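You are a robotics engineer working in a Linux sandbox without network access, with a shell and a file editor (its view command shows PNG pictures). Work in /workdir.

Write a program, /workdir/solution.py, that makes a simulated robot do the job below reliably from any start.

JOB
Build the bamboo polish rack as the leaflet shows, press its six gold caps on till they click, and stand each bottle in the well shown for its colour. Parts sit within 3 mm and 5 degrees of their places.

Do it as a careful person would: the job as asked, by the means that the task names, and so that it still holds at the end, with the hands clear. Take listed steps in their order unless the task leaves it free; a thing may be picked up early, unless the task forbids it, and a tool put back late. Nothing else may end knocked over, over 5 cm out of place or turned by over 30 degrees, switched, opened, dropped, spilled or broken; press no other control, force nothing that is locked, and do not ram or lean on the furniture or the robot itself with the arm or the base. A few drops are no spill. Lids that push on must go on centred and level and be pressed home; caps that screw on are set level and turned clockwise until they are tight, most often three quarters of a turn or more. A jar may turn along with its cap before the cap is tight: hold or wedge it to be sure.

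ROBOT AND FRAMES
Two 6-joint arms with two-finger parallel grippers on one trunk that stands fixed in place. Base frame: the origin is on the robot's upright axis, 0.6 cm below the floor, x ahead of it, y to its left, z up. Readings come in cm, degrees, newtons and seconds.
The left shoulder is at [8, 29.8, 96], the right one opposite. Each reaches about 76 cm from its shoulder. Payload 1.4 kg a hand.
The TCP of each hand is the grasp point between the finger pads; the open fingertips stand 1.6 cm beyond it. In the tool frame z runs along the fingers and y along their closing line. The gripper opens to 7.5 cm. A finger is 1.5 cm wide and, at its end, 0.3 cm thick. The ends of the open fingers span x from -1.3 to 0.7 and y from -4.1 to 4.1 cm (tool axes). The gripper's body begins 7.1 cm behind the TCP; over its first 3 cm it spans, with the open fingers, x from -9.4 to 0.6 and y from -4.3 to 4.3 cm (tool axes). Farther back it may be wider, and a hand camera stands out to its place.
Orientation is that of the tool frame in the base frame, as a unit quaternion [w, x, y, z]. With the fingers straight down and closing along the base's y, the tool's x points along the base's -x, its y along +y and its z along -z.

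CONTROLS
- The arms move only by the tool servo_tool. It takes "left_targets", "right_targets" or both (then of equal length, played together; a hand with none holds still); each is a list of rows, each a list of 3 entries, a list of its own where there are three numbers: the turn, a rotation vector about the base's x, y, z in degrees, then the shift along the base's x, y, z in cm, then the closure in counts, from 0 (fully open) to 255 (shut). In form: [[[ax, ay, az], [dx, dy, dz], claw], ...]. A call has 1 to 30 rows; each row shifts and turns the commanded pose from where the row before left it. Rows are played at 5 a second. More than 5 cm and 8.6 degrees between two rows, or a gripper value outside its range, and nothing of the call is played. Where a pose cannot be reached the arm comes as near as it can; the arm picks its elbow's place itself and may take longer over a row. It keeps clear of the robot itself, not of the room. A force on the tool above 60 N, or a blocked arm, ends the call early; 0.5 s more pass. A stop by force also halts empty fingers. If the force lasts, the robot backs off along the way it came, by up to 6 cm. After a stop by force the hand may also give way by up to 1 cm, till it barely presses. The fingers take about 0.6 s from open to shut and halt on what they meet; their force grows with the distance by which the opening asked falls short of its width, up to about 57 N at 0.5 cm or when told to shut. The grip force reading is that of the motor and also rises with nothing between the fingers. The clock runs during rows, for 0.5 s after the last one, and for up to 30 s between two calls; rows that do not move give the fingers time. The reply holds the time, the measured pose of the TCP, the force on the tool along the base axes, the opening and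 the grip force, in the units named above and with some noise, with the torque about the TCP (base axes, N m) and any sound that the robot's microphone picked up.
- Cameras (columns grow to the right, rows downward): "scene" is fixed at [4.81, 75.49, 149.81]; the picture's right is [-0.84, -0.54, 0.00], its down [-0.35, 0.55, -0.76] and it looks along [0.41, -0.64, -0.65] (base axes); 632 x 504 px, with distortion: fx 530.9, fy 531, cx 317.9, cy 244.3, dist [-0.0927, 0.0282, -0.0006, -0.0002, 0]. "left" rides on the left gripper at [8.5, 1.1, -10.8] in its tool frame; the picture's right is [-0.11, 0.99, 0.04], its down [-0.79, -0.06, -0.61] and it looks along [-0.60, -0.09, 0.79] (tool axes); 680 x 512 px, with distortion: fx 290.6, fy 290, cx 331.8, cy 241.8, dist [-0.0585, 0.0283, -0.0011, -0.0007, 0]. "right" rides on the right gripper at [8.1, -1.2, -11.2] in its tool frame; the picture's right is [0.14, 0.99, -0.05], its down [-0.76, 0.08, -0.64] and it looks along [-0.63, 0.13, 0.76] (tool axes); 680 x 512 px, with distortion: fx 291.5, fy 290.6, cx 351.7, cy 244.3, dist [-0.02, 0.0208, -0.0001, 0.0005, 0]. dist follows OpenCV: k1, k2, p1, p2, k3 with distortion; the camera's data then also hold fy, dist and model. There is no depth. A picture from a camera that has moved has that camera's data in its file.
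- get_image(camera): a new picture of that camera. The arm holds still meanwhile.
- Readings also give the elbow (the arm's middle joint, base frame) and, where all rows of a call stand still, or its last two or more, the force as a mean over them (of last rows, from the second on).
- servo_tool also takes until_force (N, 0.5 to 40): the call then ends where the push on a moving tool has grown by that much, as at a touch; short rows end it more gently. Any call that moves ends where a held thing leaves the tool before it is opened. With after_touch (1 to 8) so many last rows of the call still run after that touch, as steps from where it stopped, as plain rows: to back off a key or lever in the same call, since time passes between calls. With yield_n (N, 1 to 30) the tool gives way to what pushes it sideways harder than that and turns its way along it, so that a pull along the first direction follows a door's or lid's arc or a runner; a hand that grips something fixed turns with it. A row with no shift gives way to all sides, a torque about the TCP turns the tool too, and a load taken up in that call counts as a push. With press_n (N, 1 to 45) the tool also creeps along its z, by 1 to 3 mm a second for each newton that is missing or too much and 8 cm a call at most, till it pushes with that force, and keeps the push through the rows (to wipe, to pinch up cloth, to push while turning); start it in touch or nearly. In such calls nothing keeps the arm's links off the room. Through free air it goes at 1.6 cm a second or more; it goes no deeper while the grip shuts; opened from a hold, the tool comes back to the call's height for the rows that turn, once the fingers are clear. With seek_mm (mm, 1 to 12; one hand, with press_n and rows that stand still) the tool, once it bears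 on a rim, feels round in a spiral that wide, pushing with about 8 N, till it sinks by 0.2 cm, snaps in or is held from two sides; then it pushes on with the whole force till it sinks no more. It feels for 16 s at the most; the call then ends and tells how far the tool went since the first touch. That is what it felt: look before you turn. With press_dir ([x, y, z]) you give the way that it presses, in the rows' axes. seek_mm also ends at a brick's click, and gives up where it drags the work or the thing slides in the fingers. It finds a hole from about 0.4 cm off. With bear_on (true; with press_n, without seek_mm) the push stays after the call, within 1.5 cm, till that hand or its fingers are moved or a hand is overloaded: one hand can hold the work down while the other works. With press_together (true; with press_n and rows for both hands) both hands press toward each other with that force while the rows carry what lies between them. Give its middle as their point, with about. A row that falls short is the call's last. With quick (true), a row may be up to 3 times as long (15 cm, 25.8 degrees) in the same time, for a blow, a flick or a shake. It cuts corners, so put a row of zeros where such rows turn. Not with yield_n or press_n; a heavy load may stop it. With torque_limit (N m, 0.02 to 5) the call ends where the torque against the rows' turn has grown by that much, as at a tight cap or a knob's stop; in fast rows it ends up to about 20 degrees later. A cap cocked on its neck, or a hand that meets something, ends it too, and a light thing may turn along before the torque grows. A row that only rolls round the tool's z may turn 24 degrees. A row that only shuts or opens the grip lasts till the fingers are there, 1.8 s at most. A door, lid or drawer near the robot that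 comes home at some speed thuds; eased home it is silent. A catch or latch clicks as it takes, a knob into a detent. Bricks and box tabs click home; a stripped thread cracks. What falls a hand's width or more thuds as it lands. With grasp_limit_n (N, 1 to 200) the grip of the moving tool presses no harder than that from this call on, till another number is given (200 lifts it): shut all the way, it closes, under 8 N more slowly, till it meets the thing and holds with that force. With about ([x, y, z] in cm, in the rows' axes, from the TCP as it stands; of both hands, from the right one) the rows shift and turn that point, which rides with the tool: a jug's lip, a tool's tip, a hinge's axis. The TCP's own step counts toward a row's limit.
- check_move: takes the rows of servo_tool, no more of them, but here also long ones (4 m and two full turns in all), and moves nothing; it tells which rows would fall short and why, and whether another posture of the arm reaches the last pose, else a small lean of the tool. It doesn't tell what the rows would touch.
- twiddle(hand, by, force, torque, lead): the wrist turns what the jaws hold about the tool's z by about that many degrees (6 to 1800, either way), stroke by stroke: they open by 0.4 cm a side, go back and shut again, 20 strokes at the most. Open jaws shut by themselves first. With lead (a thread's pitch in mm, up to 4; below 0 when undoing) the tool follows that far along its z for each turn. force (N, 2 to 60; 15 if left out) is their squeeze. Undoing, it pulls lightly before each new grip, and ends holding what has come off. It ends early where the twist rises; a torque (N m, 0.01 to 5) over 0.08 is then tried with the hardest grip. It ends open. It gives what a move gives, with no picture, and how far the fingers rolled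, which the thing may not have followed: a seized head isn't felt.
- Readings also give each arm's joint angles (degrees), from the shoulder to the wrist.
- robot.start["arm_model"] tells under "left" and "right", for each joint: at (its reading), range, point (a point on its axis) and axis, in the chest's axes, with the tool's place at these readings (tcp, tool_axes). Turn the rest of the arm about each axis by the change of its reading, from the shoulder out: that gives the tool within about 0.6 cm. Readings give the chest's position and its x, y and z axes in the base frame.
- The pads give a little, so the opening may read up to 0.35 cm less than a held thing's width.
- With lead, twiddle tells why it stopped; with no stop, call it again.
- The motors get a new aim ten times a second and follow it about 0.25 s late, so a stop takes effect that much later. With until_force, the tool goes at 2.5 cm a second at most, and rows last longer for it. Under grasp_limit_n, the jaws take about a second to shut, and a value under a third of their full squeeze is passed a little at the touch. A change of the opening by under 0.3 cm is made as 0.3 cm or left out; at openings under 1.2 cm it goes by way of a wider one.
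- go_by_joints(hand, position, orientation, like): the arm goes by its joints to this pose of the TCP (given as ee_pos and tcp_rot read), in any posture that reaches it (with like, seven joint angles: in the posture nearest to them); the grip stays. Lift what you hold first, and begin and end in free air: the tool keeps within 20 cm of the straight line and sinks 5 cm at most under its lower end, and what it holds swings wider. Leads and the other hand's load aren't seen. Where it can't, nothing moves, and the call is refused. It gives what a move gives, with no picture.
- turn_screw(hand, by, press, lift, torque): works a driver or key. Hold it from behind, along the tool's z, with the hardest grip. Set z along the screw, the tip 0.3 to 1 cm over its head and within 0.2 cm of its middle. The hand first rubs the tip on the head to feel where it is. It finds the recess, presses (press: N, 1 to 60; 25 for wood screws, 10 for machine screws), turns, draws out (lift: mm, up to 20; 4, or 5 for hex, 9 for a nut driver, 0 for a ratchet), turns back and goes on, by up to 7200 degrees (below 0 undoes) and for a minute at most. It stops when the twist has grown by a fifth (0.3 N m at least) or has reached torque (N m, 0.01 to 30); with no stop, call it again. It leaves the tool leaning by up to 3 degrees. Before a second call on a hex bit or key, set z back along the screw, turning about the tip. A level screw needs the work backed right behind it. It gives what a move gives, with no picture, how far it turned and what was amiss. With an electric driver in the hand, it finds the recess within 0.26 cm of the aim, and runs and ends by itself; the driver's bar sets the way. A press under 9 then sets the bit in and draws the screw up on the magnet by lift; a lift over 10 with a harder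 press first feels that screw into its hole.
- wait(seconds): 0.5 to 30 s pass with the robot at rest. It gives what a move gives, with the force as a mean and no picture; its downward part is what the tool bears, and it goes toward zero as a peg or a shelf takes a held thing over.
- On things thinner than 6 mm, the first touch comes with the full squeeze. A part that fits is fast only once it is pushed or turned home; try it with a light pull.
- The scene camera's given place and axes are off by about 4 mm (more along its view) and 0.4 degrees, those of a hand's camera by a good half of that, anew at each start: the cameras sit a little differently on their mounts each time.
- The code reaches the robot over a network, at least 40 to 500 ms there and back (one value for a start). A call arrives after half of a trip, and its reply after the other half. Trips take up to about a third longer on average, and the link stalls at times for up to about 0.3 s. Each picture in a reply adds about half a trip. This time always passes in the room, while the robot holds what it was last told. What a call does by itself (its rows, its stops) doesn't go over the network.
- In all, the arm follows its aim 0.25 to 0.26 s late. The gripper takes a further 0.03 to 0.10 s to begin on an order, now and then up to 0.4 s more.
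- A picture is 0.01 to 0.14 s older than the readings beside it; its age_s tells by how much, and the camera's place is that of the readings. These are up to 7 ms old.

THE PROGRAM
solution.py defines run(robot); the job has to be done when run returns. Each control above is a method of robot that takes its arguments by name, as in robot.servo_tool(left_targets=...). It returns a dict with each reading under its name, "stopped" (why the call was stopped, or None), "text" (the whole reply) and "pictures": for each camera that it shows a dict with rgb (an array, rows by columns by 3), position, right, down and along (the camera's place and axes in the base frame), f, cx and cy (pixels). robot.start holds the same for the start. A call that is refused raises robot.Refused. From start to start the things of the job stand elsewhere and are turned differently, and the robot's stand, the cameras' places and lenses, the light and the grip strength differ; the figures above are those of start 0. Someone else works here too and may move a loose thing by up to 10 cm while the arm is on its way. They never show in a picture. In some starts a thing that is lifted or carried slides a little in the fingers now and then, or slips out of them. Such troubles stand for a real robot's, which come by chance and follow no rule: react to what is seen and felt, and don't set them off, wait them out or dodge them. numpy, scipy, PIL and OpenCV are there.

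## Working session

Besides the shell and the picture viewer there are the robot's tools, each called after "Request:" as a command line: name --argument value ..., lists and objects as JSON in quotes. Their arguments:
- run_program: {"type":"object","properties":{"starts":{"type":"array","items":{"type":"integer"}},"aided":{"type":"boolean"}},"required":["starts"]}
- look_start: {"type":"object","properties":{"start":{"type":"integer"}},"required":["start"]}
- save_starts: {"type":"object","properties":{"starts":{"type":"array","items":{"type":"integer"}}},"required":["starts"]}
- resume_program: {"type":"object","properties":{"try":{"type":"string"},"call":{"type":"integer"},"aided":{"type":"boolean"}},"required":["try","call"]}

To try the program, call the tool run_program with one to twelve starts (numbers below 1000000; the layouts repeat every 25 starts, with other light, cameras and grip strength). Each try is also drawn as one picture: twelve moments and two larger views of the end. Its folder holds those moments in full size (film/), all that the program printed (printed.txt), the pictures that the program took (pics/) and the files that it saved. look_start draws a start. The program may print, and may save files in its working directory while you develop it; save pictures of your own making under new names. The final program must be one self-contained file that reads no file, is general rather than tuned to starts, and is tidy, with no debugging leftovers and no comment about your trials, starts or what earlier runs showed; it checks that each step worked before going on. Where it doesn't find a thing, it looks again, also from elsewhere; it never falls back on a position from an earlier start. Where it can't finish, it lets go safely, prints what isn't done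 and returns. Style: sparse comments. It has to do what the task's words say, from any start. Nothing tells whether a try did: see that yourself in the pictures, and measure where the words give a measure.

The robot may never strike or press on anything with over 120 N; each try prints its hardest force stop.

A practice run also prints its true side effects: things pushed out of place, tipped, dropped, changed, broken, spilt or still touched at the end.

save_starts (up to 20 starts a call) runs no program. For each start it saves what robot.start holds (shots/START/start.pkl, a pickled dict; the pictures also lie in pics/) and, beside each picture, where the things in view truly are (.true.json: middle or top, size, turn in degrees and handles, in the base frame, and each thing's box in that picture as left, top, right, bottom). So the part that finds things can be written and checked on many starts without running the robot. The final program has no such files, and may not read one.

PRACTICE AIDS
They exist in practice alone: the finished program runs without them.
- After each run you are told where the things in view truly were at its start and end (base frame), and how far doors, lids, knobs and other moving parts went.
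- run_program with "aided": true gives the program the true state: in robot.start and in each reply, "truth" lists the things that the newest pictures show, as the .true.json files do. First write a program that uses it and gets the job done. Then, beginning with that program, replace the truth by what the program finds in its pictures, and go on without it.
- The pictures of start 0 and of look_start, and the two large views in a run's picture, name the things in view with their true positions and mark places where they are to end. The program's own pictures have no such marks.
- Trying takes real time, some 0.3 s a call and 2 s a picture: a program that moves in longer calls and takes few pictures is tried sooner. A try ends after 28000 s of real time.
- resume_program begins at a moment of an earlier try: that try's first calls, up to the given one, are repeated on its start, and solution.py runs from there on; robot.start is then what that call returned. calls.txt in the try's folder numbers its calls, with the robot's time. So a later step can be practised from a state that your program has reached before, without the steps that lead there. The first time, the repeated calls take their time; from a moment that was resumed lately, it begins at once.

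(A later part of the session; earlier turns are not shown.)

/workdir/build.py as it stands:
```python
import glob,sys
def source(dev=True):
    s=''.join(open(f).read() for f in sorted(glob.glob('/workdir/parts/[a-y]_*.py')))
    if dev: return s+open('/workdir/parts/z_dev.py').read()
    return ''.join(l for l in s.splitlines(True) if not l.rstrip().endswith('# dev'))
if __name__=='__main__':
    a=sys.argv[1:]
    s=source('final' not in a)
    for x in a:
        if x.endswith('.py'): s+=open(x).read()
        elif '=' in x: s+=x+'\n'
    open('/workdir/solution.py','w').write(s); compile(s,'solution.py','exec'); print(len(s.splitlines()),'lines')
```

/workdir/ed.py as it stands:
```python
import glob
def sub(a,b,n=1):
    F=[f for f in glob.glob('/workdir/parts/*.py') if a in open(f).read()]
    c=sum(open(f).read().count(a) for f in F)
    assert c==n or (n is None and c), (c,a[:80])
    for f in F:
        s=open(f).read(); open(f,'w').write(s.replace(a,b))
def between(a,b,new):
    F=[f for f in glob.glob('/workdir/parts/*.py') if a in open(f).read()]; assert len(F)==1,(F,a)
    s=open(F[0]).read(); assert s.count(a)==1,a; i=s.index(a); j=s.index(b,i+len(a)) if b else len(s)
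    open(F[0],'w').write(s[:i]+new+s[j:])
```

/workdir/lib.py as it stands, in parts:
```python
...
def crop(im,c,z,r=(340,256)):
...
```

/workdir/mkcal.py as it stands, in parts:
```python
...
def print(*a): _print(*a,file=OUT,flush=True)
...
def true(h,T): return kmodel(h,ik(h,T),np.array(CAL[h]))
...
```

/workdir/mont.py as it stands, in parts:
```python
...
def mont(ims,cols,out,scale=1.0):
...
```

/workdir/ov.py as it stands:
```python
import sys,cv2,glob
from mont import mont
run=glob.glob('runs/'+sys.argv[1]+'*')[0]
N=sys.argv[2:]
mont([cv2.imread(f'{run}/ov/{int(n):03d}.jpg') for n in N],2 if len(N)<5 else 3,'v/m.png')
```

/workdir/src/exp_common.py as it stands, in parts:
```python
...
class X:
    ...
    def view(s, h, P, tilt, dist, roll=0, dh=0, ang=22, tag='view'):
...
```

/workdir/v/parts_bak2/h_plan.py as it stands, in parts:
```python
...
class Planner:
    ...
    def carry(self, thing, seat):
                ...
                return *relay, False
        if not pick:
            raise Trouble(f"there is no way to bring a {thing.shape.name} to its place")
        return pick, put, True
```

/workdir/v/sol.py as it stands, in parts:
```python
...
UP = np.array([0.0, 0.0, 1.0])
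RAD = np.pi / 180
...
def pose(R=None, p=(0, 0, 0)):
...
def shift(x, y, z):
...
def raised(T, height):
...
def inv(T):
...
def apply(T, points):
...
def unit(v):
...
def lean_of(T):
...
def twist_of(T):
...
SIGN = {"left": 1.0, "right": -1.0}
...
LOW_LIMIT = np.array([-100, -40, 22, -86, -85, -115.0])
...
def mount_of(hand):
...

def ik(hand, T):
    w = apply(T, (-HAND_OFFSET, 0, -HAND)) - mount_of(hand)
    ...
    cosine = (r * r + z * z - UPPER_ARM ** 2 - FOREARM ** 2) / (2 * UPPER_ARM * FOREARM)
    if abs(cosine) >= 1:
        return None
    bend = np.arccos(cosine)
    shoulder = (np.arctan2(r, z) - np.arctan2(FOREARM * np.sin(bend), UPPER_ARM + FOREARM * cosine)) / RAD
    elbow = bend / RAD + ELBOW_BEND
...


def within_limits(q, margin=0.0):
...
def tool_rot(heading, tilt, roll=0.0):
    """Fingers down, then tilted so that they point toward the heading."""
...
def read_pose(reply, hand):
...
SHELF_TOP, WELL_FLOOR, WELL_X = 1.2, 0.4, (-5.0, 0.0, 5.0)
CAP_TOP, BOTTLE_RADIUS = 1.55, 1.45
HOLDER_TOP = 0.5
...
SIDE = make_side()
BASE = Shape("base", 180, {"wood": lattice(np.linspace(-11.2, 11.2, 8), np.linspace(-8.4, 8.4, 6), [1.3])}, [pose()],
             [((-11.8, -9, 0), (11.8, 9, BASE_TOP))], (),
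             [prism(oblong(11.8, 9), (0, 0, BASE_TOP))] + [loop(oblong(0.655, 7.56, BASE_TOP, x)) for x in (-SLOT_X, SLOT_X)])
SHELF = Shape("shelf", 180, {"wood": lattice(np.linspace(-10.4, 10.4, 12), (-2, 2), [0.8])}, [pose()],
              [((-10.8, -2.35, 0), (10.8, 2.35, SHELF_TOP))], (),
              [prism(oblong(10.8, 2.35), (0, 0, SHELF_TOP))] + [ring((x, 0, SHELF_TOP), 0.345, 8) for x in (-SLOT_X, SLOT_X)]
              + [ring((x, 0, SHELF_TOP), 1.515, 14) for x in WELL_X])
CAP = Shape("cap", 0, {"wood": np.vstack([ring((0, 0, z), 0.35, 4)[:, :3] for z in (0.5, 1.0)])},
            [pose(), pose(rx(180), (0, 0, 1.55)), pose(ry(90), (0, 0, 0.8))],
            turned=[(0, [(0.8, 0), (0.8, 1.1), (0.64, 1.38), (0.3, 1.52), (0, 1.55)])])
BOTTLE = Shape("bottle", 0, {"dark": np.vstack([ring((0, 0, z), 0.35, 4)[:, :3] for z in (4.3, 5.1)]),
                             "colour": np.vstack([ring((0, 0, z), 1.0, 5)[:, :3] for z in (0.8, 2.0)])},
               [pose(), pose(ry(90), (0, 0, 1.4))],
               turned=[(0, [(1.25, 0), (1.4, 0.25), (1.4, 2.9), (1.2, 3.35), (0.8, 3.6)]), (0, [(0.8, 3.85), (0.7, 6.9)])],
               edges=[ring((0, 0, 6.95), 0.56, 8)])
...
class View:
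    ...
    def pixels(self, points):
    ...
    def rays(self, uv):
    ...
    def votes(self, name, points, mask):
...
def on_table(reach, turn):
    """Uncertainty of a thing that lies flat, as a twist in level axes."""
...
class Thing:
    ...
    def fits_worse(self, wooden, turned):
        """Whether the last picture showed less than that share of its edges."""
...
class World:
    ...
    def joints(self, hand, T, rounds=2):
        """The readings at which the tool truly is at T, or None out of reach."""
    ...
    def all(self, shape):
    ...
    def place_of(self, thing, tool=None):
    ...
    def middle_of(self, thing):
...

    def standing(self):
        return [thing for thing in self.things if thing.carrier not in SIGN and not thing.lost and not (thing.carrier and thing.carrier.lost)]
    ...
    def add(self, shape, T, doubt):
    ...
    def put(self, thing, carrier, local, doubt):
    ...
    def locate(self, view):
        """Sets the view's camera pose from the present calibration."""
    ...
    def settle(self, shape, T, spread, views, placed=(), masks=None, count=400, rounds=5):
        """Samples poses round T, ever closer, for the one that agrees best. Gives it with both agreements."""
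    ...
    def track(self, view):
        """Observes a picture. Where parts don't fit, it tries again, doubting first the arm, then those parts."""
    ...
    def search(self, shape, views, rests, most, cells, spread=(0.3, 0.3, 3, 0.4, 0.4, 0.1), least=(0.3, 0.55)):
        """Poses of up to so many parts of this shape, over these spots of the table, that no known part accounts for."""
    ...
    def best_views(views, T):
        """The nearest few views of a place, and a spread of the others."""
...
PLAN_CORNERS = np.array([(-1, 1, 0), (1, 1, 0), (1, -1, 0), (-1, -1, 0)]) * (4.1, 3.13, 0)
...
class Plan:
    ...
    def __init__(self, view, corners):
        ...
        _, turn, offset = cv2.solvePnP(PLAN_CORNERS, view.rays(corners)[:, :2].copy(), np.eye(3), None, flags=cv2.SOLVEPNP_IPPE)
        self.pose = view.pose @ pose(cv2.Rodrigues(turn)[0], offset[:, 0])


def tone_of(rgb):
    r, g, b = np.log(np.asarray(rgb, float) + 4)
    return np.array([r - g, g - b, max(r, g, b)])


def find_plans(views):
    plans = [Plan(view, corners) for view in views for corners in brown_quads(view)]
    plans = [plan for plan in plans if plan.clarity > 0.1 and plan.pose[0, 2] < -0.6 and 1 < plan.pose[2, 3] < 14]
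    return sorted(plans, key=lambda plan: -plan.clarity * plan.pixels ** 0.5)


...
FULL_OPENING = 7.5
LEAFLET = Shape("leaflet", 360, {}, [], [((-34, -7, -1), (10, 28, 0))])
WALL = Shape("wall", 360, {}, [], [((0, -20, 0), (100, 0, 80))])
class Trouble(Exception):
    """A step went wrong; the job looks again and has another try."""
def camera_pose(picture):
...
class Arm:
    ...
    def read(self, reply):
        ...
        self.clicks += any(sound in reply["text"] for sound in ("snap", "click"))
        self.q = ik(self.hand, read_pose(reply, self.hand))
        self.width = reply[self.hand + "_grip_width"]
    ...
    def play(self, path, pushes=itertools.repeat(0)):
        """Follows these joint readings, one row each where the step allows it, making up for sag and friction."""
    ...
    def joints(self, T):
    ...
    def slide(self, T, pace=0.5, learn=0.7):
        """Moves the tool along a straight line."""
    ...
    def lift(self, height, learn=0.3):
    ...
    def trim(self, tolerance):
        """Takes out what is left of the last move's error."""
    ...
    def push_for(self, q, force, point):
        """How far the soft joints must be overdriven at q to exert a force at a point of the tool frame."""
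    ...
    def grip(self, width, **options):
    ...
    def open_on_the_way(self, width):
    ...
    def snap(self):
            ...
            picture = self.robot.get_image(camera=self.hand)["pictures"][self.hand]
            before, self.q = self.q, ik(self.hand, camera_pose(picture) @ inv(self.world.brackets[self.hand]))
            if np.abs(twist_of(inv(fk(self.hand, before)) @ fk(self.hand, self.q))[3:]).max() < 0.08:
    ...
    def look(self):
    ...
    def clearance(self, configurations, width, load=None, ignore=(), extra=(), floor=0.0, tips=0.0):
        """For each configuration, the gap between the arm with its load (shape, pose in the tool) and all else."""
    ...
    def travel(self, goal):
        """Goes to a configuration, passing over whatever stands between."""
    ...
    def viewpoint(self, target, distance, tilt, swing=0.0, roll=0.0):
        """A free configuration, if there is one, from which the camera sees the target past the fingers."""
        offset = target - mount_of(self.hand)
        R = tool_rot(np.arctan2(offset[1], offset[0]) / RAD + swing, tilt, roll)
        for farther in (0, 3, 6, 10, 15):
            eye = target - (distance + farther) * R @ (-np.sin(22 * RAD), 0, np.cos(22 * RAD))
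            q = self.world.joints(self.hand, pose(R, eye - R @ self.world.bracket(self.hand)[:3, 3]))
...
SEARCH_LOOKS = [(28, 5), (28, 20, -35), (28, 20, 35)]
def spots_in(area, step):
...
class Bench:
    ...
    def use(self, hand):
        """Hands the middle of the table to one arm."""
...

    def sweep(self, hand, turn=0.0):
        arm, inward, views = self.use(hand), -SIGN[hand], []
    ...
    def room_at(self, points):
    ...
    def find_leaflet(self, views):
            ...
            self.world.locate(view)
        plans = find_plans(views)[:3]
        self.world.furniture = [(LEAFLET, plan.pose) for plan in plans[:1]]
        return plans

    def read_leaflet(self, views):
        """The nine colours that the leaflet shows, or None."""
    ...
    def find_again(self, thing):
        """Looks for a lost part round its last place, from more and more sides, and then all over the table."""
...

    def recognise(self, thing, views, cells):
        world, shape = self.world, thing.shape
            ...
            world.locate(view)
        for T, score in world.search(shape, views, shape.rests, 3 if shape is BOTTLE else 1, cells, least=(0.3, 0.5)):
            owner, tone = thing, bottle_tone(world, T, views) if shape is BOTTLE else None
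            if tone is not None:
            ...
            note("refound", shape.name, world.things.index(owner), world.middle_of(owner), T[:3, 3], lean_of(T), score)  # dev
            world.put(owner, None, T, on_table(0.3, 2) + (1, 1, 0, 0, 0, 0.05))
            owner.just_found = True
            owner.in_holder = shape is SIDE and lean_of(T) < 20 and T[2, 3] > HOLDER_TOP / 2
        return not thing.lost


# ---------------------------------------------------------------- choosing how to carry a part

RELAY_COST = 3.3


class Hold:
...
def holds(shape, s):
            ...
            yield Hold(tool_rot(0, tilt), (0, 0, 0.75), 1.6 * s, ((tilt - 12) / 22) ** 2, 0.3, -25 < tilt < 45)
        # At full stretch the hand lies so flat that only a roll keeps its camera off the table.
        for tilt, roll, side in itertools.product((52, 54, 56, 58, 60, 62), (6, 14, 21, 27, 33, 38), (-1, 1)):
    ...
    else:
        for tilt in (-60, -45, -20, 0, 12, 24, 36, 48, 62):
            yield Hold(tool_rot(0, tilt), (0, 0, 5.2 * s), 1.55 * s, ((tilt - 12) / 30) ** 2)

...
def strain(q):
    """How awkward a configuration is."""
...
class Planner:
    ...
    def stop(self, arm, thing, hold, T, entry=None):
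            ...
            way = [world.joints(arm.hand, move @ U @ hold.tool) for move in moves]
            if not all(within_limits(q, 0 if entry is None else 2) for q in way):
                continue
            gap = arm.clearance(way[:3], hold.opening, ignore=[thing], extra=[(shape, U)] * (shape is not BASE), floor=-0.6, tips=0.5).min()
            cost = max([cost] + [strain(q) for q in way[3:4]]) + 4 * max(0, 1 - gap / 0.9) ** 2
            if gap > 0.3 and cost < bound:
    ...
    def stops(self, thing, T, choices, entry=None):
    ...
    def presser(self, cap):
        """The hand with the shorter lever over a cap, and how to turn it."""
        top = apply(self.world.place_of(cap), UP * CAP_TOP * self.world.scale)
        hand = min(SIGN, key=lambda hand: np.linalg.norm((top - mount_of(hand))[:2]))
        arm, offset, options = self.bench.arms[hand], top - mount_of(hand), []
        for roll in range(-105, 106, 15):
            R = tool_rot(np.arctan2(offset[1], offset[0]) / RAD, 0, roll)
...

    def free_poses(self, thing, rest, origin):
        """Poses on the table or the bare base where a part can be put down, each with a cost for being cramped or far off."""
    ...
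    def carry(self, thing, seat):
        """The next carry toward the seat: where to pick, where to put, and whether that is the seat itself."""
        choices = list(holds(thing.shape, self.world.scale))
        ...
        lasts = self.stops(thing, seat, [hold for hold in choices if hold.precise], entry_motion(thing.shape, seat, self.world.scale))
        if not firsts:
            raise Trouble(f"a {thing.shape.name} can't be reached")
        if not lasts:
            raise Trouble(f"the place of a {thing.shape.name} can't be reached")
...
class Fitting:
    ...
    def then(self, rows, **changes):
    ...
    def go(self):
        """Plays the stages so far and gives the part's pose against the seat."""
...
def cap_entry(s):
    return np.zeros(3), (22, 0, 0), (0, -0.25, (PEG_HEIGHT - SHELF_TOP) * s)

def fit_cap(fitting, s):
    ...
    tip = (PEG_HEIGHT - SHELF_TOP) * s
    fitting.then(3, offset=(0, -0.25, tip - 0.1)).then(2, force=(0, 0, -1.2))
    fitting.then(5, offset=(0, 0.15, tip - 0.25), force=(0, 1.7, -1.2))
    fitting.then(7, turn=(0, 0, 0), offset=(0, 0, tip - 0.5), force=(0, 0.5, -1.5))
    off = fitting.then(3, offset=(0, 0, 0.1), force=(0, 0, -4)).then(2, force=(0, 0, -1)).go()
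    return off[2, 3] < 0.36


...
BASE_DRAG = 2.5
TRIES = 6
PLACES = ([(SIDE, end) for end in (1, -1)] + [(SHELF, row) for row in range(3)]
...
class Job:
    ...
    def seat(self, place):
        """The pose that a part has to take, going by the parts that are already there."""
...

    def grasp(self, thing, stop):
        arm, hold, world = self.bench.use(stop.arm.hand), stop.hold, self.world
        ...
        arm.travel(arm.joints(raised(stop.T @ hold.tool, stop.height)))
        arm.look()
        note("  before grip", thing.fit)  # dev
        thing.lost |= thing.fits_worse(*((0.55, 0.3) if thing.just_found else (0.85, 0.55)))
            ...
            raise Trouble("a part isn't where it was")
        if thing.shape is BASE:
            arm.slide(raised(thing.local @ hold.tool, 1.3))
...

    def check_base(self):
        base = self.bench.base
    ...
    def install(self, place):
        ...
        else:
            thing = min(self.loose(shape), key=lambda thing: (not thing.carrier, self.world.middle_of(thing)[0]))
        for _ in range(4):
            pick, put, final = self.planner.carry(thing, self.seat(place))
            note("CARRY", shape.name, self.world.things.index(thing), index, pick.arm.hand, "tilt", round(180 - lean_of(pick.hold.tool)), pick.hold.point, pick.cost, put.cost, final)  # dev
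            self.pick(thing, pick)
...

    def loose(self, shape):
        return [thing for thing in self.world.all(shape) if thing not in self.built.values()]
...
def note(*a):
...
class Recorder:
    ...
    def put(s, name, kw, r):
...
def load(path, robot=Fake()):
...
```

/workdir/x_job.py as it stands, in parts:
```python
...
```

View /workdir/v/m.png

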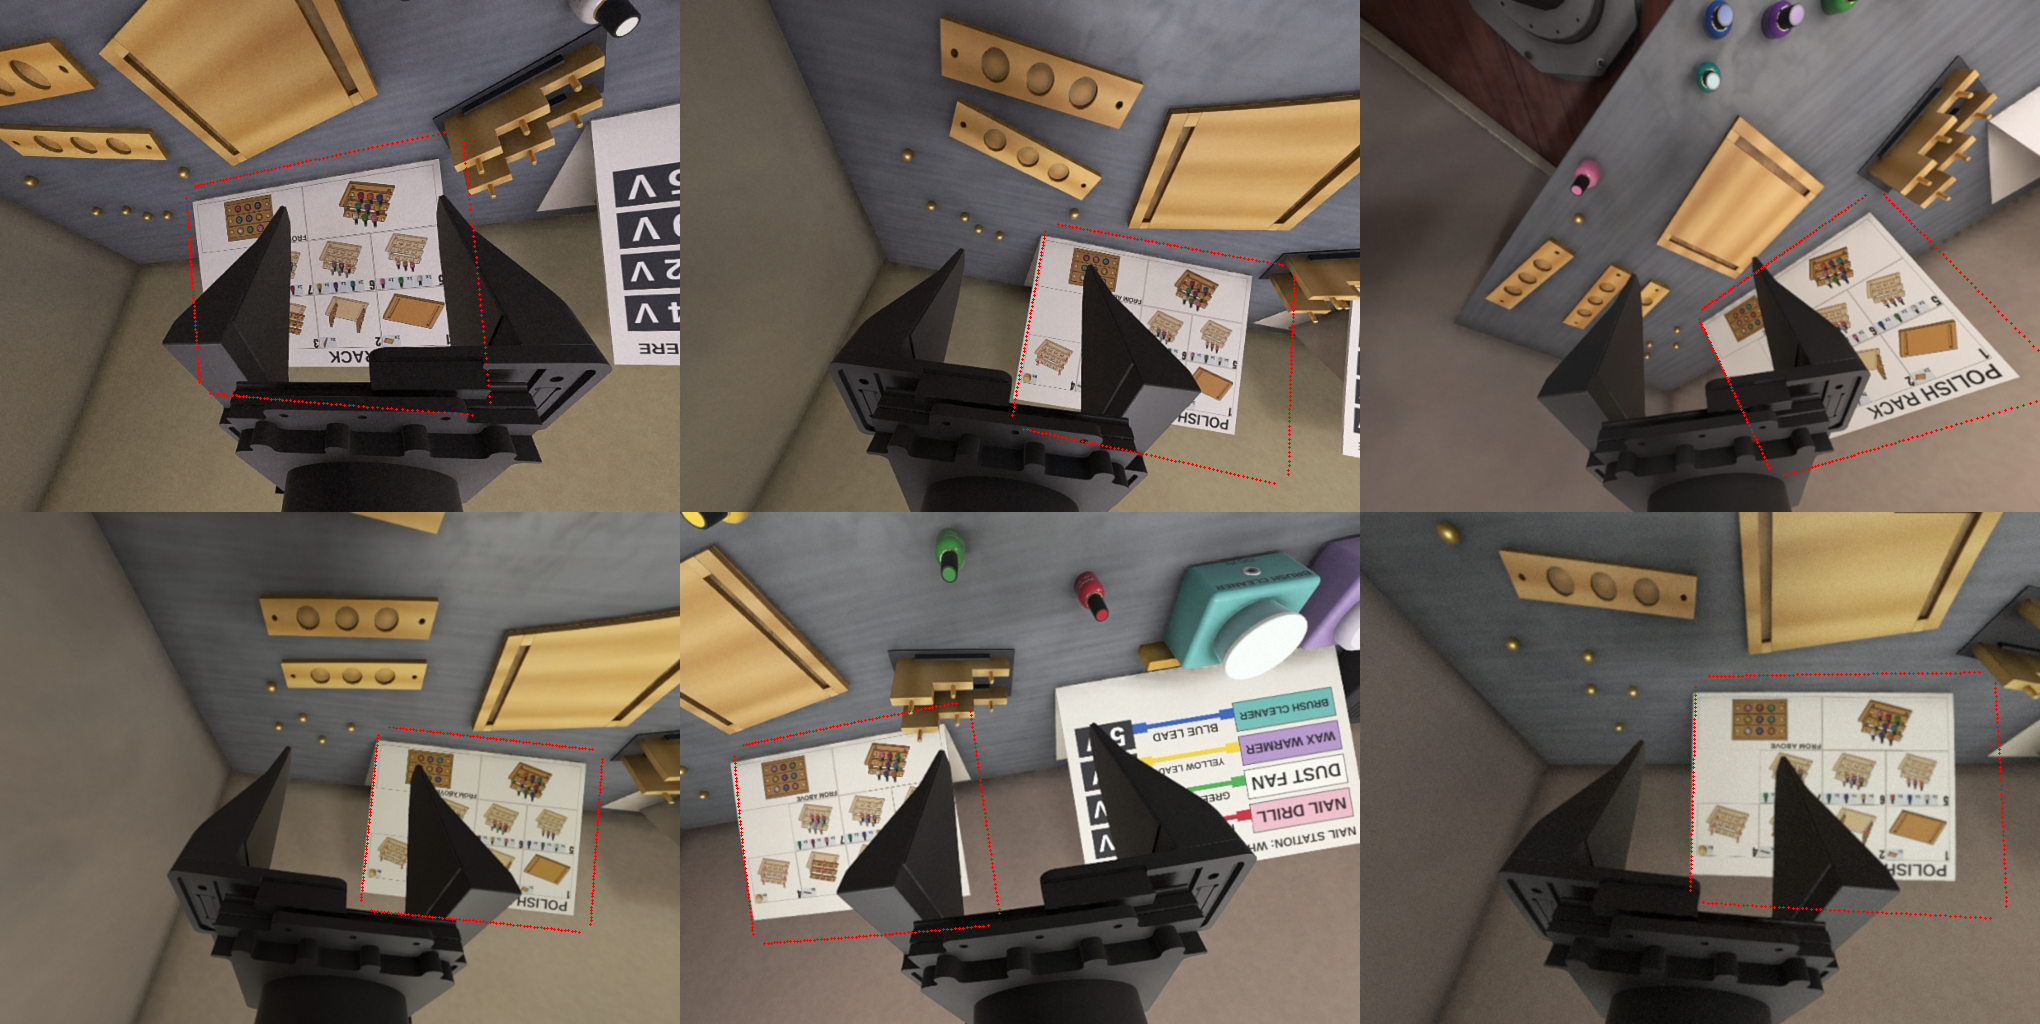

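```bash
cd /workdir && cat > e1.py <<'E'
from ed import *
# ik for readings
sub('def ik(hand, T):','def ik(hand, T, measured=False):')
sub('''    if abs(cosine) >= 1:
        return None
    bend = np.arccos(cosine)
''','''    if abs(cosine) >= 1 and not measured:
        return None
    bend = np.arccos(np.clip(cosine, -1, 0.9999))
''')
sub('self.q = ik(self.hand, read_pose(reply, self.hand))','self.q = ik(self.hand, read_pose(reply, self.hand), measured=True)')
sub('ik(self.hand, camera_pose(picture) @ inv(self.world.brackets[self.hand]))','ik(self.hand, camera_pose(picture) @ inv(self.world.brackets[self.hand]), measured=True)')
sub('''            if not all(within_limits(q, 0 if entry is None else 2) for q in way):''','''            if not all(within_limits(q, 0 if entry is None else 2) and q[2] > LOW_LIMIT[2] + 4 for q in way):''')
sub('cost = max([cost] + [strain(q) for q in way[3:4]])','cost = max([cost] + [strain(q) for q in way[2:4]])')
# leaflet
sub('[((-34, -7, -1), (10, 28, 0))]','[((-29.5, -5, -1), (10.3, 25, 0))]')
sub('''        self.pose = view.pose @ pose(cv2.Rodrigues(turn)[0], offset[:, 0])
''','''        self.pose = view.pose @ pose(cv2.Rodrigues(turn)[0], offset[:, 0])
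        self.rays = unit(view.rays(corners)) @ view.pose[:3, :3].T
        self.corners = view.pose[:3, 3] + self.rays * np.linalg.norm(apply(self.pose, PLAN_CORNERS) - view.pose[:3, 3], axis=1)[:, None]


def leaflet_pose(plans):
    """The pose at which the sightings' rays through the corners meet."""
    weights = np.array([np.eye(3) - 0.99 * plan.rays[:, :, None] * plan.rays[:, None] for plan in plans])
    a, b, c, d = np.linalg.solve(weights.sum(0), (weights @ np.array([plan.corners for plan in plans])[..., None]).sum(0))[..., 0]
    right = unit((b + c - a - d) * (1, 1, 0))
    normal = unit(np.cross(right, a + b - c - d))
    return pose(np.c_[right, np.cross(normal, right), normal], (a + b + c + d) / 4)
''')
sub('''        plans = find_plans(views)[:3]
        self.world.furniture = [(LEAFLET, plan.pose) for plan in plans[:1]]
        return plans
''','''        plans = find_plans(views)
        plans = [plan for plan in plans if np.linalg.norm((plan.pose - plans[0].pose)[:3, 3]) < 6]
        self.world.furniture = [(LEAFLET, leaflet_pose(plans))] if plans else []
        return plans[:3]
''')
# cap holds, rake
between('''        # At full stretch the hand lies''','''    else:
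        for tilt in (-60''','')
sub('''    def free_poses(self''','''    def rake(self, thing):
        """How to lay the shut fingers on a part that is out of a grip's reach: arm, turn of the tool, finger point, stroke."""
        world, top = self.world, self.world.top_of(thing)
        arm = self.bench.nearest_arm(top)
        stroke, options = RAKE_STROKE * unit((mount_of(arm.hand) - top) * (1, 1, 0)), []
        for tilt, roll in itertools.product(range(20, 69, 2), (-90, 90) if thing.shape is CAP else (0,)):
            R = tool_rot(np.arctan2(-stroke[1], -stroke[0]) / RAD, tilt, roll)
            touch = np.array([-0.1, -0.45 * np.sign(R[2, 1]), 0.7] if roll else [0.6, 0, 1.6])
            way = [world.joints(arm.hand, pose(R, top + step - R @ touch)) for step in (3 * UP, 0, stroke)]
            cost = max(map(strain, way)) + ((tilt - (62 if roll else 30)) / 12) ** 2
            if cost < np.inf and arm.clearance(way, 0, ignore=[thing], tips=0.5).min() > 0.3:
                options.append((cost, R, touch))
        if not options or thing.carrier or top[2] > 3:
            raise Trouble(f"a {thing.shape.name} can't be reached")
        return arm, *min(options, key=lambda option: option[0])[1:], stroke

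    def free_poses(self''')
sub('RELAY_COST = 3.3\n','RELAY_COST = 3.3\nRAKE_STROKE = 5.0\n')
sub('''        top = apply(self.world.place_of(cap), UP * CAP_TOP * self.world.scale)
        hand = min(SIGN, key=lambda hand: np.linalg.norm((top - mount_of(hand))[:2]))
        arm, offset, options = self.bench.arms[hand], top - mount_of(hand), []
''','''        top = self.world.top_of(cap)
        arm = self.bench.nearest_arm(top)
        hand, offset, options = arm.hand, top - mount_of(arm.hand), []
''')
sub('''            top = apply(self.world.place_of(cap), UP * CAP_TOP * self.world.scale)
            return pose(R, top + UP * height''','''            return pose(R, self.world.top_of(cap) + UP * height''')
sub('''    def standing(self):''','''    def top_of(self, thing):
        """Where a finger that comes down over the part's middle meets it."""
        top = apply(self.place_of(thing), thing.shape.skin * self.scale)[:, 2].max()
        return np.r_[self.middle_of(thing)[:2], top - (SHELF_TOP - WELL_FLOOR) * self.scale * (thing.shape is SHELF)]

    def standing(self):''')
sub('''    def sweep(self, hand''','''    def nearest_arm(self, point):
        return self.arms[min(SIGN, key=lambda hand: np.linalg.norm(point - mount_of(hand)))]

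    def sweep(self, hand''')
sub('''        """The next carry toward the seat: where to pick, where to put, and whether that is the seat itself."""''','''        """The next carry toward the seat: where to pick (None out of reach), where to put, and whether that is the seat."""''')
sub('''        if not firsts:
            raise Trouble(f"a {thing.shape.name} can't be reached")
''','''        if not firsts:
            return None, None, False
''')
sub('''            note("CARRY", shape.name''','''            if not pick:
                self.rake(thing)
                continue
            note("CARRY", shape.name''')
sub('''    def check_base(self):''','''    def rake(self, thing):
        """Draws a far part nearer with the shut fingers."""
        def fingers(offset):
            return pose(R, self.world.top_of(thing) + offset - R @ touch)

        arm, R, touch, stroke = self.planner.rake(thing)
        note("RAKE", thing.shape.name, self.world.top_of(thing), 180 - lean_of(R), touch)  # dev
        self.bench.use(arm.hand).open_on_the_way(3)
        arm.travel(arm.joints(fingers(3 * UP)))
        self.confirm(thing, arm)
        arm.grip(0)
        arm.slide(fingers(0.6 * UP))
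        arm.look()
        arm.slide(fingers(0.4 * UP))
        arm.trim(0.1)
        path = [arm.joints(fingers(share * stroke)) for share in np.r_[0, 0, 0, np.linspace(0, 1, 14), 1, 1]]
        force = (0.1 * stroke - UP) * (0.7 if thing.shape is CAP else 2)
        thing.lost = True
        arm.play(path, [arm.push_for(q, force * (min(1, k / 8), min(1, k / 8), min(1, k / 2)), touch) for k, q in enumerate(path)])
        thing.local = shift(*stroke) @ thing.local
        arm.lift(4, learn=0)
        self.bench.find_again(thing)

    def check_base(self):''')
between('''        arm.look()
        note("  before grip"''','''        if thing.shape is BASE:''','''        self.confirm(thing, arm)
''')
sub('''    def grasp(self, thing, stop):''','''    def confirm(self, thing, arm):
        """Makes sure, just before the hand comes down, that nothing has been moved."""
        expected = self.world.middle_of(thing)
        arm.look()
        note("  before grip", thing.fit, np.linalg.norm(self.world.middle_of(thing) - expected))  # dev
        if thing.just_found:
            thing.lost |= thing.fits_worse(0.55, 0.3)
        else:
            thing.lost |= thing.fits_worse(0.8, 0.55) or np.linalg.norm(self.world.middle_of(thing) - expected) > 1
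        if any(other.lost for other in self.world.things):
            raise Trouble("a part isn't where it was")

    def grasp(self, thing, stop):''')
sub('TRIES = 6','TRIES = 8')
sub('''            thing = min(self.loose(shape), key=lambda thing: (not thing.carrier, self.world.middle_of(thing)[0]))''','''            thing = min(self.loose(shape), key=self.remoteness)''')
sub('''    def loose(self, shape):''','''    def remoteness(self, thing):
        middle = self.world.middle_of(thing)
        return 0 if thing.carrier else np.linalg.norm(middle - mount_of(self.bench.nearest_arm(middle).hand))

    def loose(self, shape):''')
# cap fit
sub('(22, 0, 0), (0, -0.25, (PEG','(22, 0, 0), (0, -0.12, (PEG')
sub('''    fitting.then(3, offset=(0, -0.25, tip - 0.1)).then(2, force=(0, 0, -1.2))
    fitting.then(5, offset=(0, 0.15, tip - 0.25), force=(0, 1.7, -1.2))
    fitting.then(7, turn=(0, 0, 0), offset=(0, 0, tip - 0.5), force=(0, 0.5, -1.5))
    off = fitting.then(3, offset=(0, 0, 0.1), force=(0, 0, -4)).then(2, force=(0, 0, -1)).go()
    return off[2, 3] < 0.36
''','''    fitting.then(3, offset=(0, -0.12, tip - 0.1)).then(2, force=(0, 0.4, -1.2))
    fitting.then(5, offset=(0, 0.2, tip - 0.25), force=(0, 1.7, -1.2))
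    fitting.then(9, turn=(0, 0, 0), offset=(0, 0.1, tip - 0.5), force=(0, 0.6, -1.5))
    off = fitting.then(3, offset=(0, 0.1, 0.1), force=(0, 0, -4)).then(2, force=(0, 0, -1)).go()
    return off[2, 3] < 0.42 and np.linalg.norm(off[:2, 3] - (0, 0.1)) < 0.45
''')
# search on the rack
sub('''        for T, score in world.search(shape, views, shape.rests, 3 if''','''        if thing.carrier and self.recognise_on_rack(thing, views):
            return True
        for T, score in world.search(shape, views, shape.rests, 3 if''')
sub('''    def recognise(self, thing, views, cells):''','''    def recognise_on_rack(self, thing, views):
        world, last = self.world, self.world.place_of(thing)
        placed = [(other.shape, world.place_of(other)) for other in world.standing()]
        spread = np.diag([4, 4, 2, 0.6, 0.6, 0.3]) ** 2
        T, paint, edge = world.settle(thing.shape, last, spread, world.best_views(views, last), placed, count=2000, rounds=8)
        note("refound on rack?", thing.shape.name, twist_of(inv(last) @ T), paint, edge)  # dev
        if paint > 0.3 and edge > 0.5:
            world.put(thing, self.base, inv(self.base.local) @ T, np.array([1.5, 1.5, 0.5, 0.1, 0.1, 0.1]))
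            thing.just_found = True
        return not thing.lost

    def recognise(self, thing, views, cells):''')
E
python3 e1.py && sed -i 's/|dragged|/|dragged|RAKE|/' tl && cat > t41.py <<'E'
from lib import *
for f in sorted(glob.glob('runs/044_start3/state/*_search.pkl'))[:3]:
    b,th,V=load(f); w=b.world
    for v in V: w.locate(v)
    p=np.array([[78.1,-27.6,.75]])
    print(f,len(V),b.room_at(p),[(int(v.votes('wood',p,v.clear)[0]),round(np.linalg.norm(v.pose[:3,3]-p))) for v in V])
    if len(V)<4: mont([crop(cv2.resize(v.rgb[...,::-1],None,fx=3,fy=3),v.pixels(p[0]),3,(200,150)) for v in V],3,'v/m.png')
    cells=spots_in((70,85,-35,-20),.4); print([(T[:3,3],lean_of(T),s) for T,s in w.search(CAP,V,CAP.rests,1,cells,least=(0,0.2))])
E
python3 t41.py
```

```text
runs/044_start3/state/316_search.pkl 0 [7.4] []Traceback (most recent call last):
  File "/workdir/t41.py", line 7, in <module>
    if len(V)<4: mont([crop(cv2.resize(v.rgb[...,::-1],None,fx=3,fy=3),v.pixels(p[0]),3,(200,150)) for v in V],3,'v/m.png')
                 ~~~~^^^^^^^^^^^^^^^^^^^^^^^^^^^^^^^^^^^^^^^^^^^^^^^^^^^^^^^^^^^^^^^^^^^^^^^^^^^^^^^^^^^^^^^^^^^^^^^^^^^^^^
  File "/workdir/mont.py", line 3, in mont
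    h=max(i.shape[0] for i in ims); w=max(i.shape[1] for i in ims)
ValueError: max() iterable argument is empty
```

```bash
cd /workdir && cat > e1.py <<'E'
from ed import *
sub('''        R = tool_rot(np.arctan2(offset[1], offset[0]) / RAD + swing, tilt, roll)
        for farther in (0, 3, 6, 10, 15):
''','''        for flatter, farther in itertools.product((0, 10, 20, 30), (0, 3, 6, 10, 15)):
            R = tool_rot(np.arctan2(offset[1], offset[0]) / RAD + swing, tilt + flatter, roll)
''')
E
python3 e1.py && cat > t41.py <<'E'
from lib import *
job=load('runs/044_start3/state/308_step.pkl')[0]; w=job.world; th=w.things[20]; P=job.planner; a=job.bench.arms['right']
print([a.viewpoint(th.local[:3,3],*way) for way in SEARCH_LOOKS])
L=th.local
for d in (-4,-3,-2,-1,0,1,2,3):
    th.local=shift(d,0,0)@L
    S=P.stops(th,th.local,list(holds(CAP,w.scale)))
    try: arm,R,touch,stroke=P.rake(th); r=(round(180-lean_of(R)),touch,arm.joints(pose(R,w.top_of(th)-R@touch)))
    except Trouble: r=None
    print(d,[(round(180-lean_of(s.hold.tool)),s.cost.round(1)) for s in S],r)
E
python3 t41.py; python3 build.py x_job.py STOP=11 'STATE="044_start3/state/308_step.pkl"'
```

```text
[array([ 5.05, 48.39, 34.9 , 67.89,  3.83, -0.32]), array([20.48, 61.5 , 37.34, 49.99, 33.47, 42.89]), array([ -8.62,  64.56,  34.99,  46.76, -24.88, -41.31])]
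-4 [(51, np.float64(0.0)), (47, np.float64(0.8))] (62, array([-0.1 , -0.45,  0.7 ]), array([  0.27,  69.05,  75.48, -30.34,   0.13,  87.07]))
-3 [(51, np.float64(0.3))] (62, array([-0.1 , -0.45,  0.7 ]), array([  0.29,  71.  ,  71.03, -27.85,   0.19,  87.1 ]))
-2 [] (62, array([-0.1 , -0.45,  0.7 ]), array([  0.31,  73.13,  66.21, -25.19,   0.25,  87.14]))
-1 [] (62, array([-0.1 , -0.45,  0.7 ]), array([  0.33,  75.51,  60.91, -22.28,   0.3 ,  87.17]))
0 [] (62, array([-0.1 , -0.45,  0.7 ]), array([  0.35,  78.25,  54.9 , -19.02,   0.36,  87.2 ]))
1 [] (64, array([-0.1 , -0.45,  0.7 ]), array([  0.35,  81.46,  49.88, -19.24,   0.36,  87.33]))
2 [] (66, array([-0.1 , -0.45,  0.7 ]), array([  0.13,  86.  ,  41.68, -17.79,   0.26,  87.27]))
3 [] None
2255 lines
```

Request:
resume_program --try "044_start3" --call 308 --aided true

```text
start 3: the program ran to its end; ended at 583 s after 52 calls; force stops 0; side effects: the hand isn't clear of rack shelf; picture: runs/045_start3/film.png
truly, at the start (base frame, cm): rack base middle [49.2, 2.7, 75.9], turned -91.0 degrees; stepped side middle [54.9, 29.1, 80.2], turned -176.0 degrees; stepped side middle [59.7, 30.7, 80.2], turned 5.0 degrees; bamboo shelf middle [39.4, -29.7, 75.6], turned -84.0 degrees; gel polish bottle middle [39.3, 42.6, 78.4], turned -72.0 degrees; gel polish bottle middle [26.2, 37.2, 78.4], turned 141.0 degrees; gel polish bottle middle [32.4, 22.6, 78.4], turned 63.0 degrees; bamboo shelf middle [45.8, -24.8, 75.6], turned -76.0 degrees; gel polish bottle middle [39.5, 37.7, 78.4], turned -15.0 degrees; gel polish bottle middle [33.0, 9.6, 78.4], turned -87.0 degrees; gel polish bottle middle [37.9, 32.4, 78.4], turned -76.0 degrees; bamboo shelf middle [55.2, -25.1, 75.6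], turned -73.0 degrees; gel polish bottle middle [50.9, 41.7, 78.4], turned -125.0 degrees; gel polish bottle middle [37.2, 11.8, 78.4], turned -110.0 degrees; gel polish bottle middle [41.3, 20.0, 78.4], turned 111.0 degrees; locking cap middle [38.1, -11.2, 75.8], turned -48.0 degrees
truly, at the end (base frame, cm): rack base middle [40.8, 3.0, 75.9], turned -90.0 degrees; stepped side middle [40.9, -5.8, 80.4], turned -90.0 degrees; stepped side middle [40.8, 11.8, 80.4], turned -90.0 degrees; bamboo shelf middle [36.2, 3.0, 78.9], turned 91.0 degrees; gel polish bottle middle [39.3, 42.6, 78.4], turned -72.0 degrees; gel polish bottle middle [26.2, 37.2, 78.4], turned 141.0 degrees; gel polish bottle middle [32.4, 22.6, 78.4], turned 63.0 degrees; bamboo shelf middle [40.9, 3.1, 81.4], turned 91.0 degrees; gel polish bottle middle [39.5, 37.7, 78.4], turned -15.0 degrees; gel polish bottle middle [38.3, 25.9, 78.4], turned -56.0 degrees; gel polish bottle middle [37.9, 32.4, 78.4], turned -76.0 degrees; bamboo shelf middle [45.6, 3.1, 83.8], turned 90.0 degrees; gel polish bottle middle [50.9, 41.7, 78.4], turned -125.0 degrees; gel polish bottle middle [46.1, 23.9, 78.4], turned -94.0 degrees; gel polish bottle middle [41.3, 20.0, 78.4], turned 111.0 degrees; locking cap middle [40.8, 11.8, 82.8], turned 79.0 degrees
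```

```bash
cd /workdir && ./lg 045_start3 60; python3 ov.py 045_start3 $(ls runs/045_start3/ov | head -4 | sed 's/.jpg//')
```

```text
/workdir/runs/045_start3
[308] RAKE cap [ 78.35 -26.13 1.45] 62.0 [-0.1 -0.45 0.7 ]
[310] before grip 0.96 0.02
[324] retrack True ['shelf'] 0.52 0.93
[324] refound cap 20 [ 73.36 -26.39 0.72] [ 75.42 -25.81 0.44] 89.35 1.07
[324] RAKE cap [ 74.82 -26.21 1.2 ] 62.0 [-0.1 -0.45 0.7 ]
[326] before grip 0.62 0.15
[339] refound cap 20 [ 69.96 -26.41 0.46] [ 72.52 -26.04 -0.18] 0.14 1.26
[339] CARRY cap 20 [0, 1] right tilt 42 [0. 0. 1.15] 1.06 1.16 True
[341] before grip 0.77 0.36
[346] grip 1.34 1.5 53.8
[348] fit cap20:0.75
[350] fit cap20:0.80
[350] slid 0.03
[352] fit cap20:1.00
[352] slid 0.05
[357] at [-0.12 0.15 0.44] [-0.05 0.16 0.14] F [0.4, 1.7, 1.7] 
[360] seated [-0.05 0.09 0.42 -0.08 0.09 0.13] 0.92
[360] time 544.89 7.77
```

View /workdir/v/m.png

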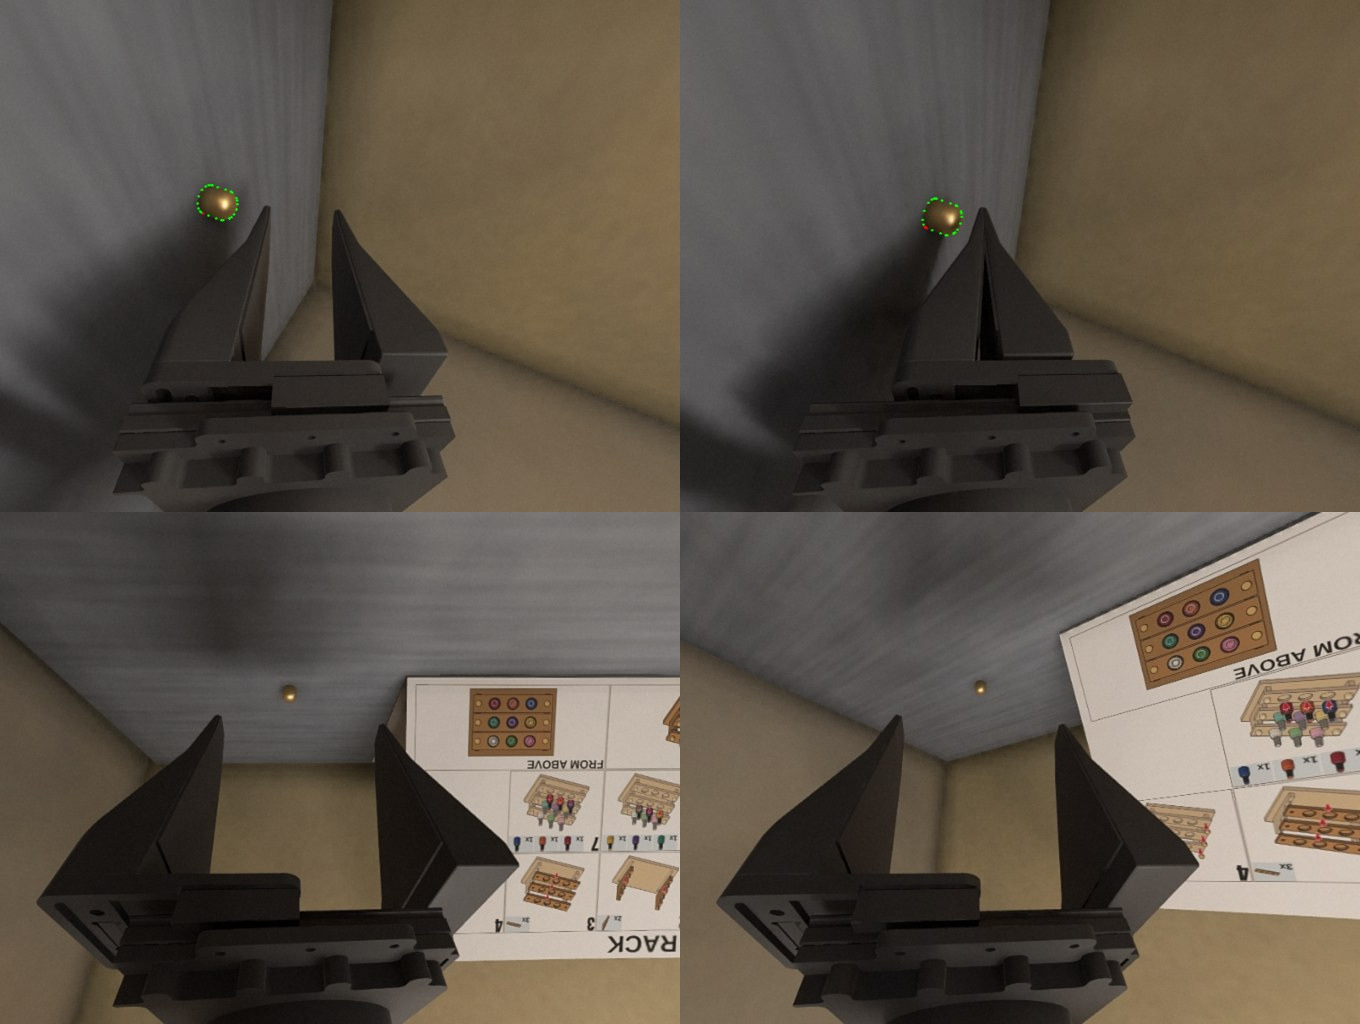

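```bash
cd /workdir; cat > e1.py <<'E'
from ed import *
between('''        for T, score in world.search(shape, views, shape.rests, 3 if''','''            owner, tone = thing''','''        found = world.search(shape, views, shape.rests[:1 if shape is CAP else None], 3 if shape is BOTTLE else 1, cells, least=(0.3, 0.5))
        for view in views[:6] * (shape is CAP):
            found = found or world.search(shape, [view], shape.rests[:1], 1, cells, least=(0.6, 0.7))
        for T, score in found:
''')
sub('''            world.put(owner, None, T, on_table(0.3, 2) + (1, 1, 0, 0, 0, 0.05))
            owner.just_found = True
            owner.in_holder = shape is SIDE and lean_of(T) < 20 and T[2, 3] > HOLDER_TOP / 2
''','''            in_holder = shape is SIDE and lean_of(T) < 20 and T[2, 3] > HOLDER_TOP / 2
            T = raised(T, in_holder * HOLDER_TOP * world.scale - apply(T, shape.skin * world.scale)[:, 2].min())
            world.put(owner, None, T, on_table(0.3, 2) + (1, 1, 0, 0, 0, 0.05))
            owner.just_found, owner.in_holder = True, in_holder
            for view in world.best_views(views, T)[:3]:
                world.track(view)
''')
E
python3 e1.py; python3 - <<'E'
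import glob,json,collections
c=collections.Counter(); S=set()
for f in glob.glob('/workdir/shots/*/pics/*.true.json'):
    J=json.load(open(f)); S.add(f.split('/')[3])
    for v in J.values():
        if isinstance(v,list):
            for t in v:
                if isinstance(t,dict): c[t['name'],t.get('tilt')]+=1
print(len(S),c)
E
python3 build.py x_job.py
```

```text
37 Counter({('gel polish bottle', 0): 999, ('bamboo shelf', 0): 333, ('stepped side', 0): 222, ('rack base', 0): 111, ('locking cap', 0): 111})
2259 lines
```

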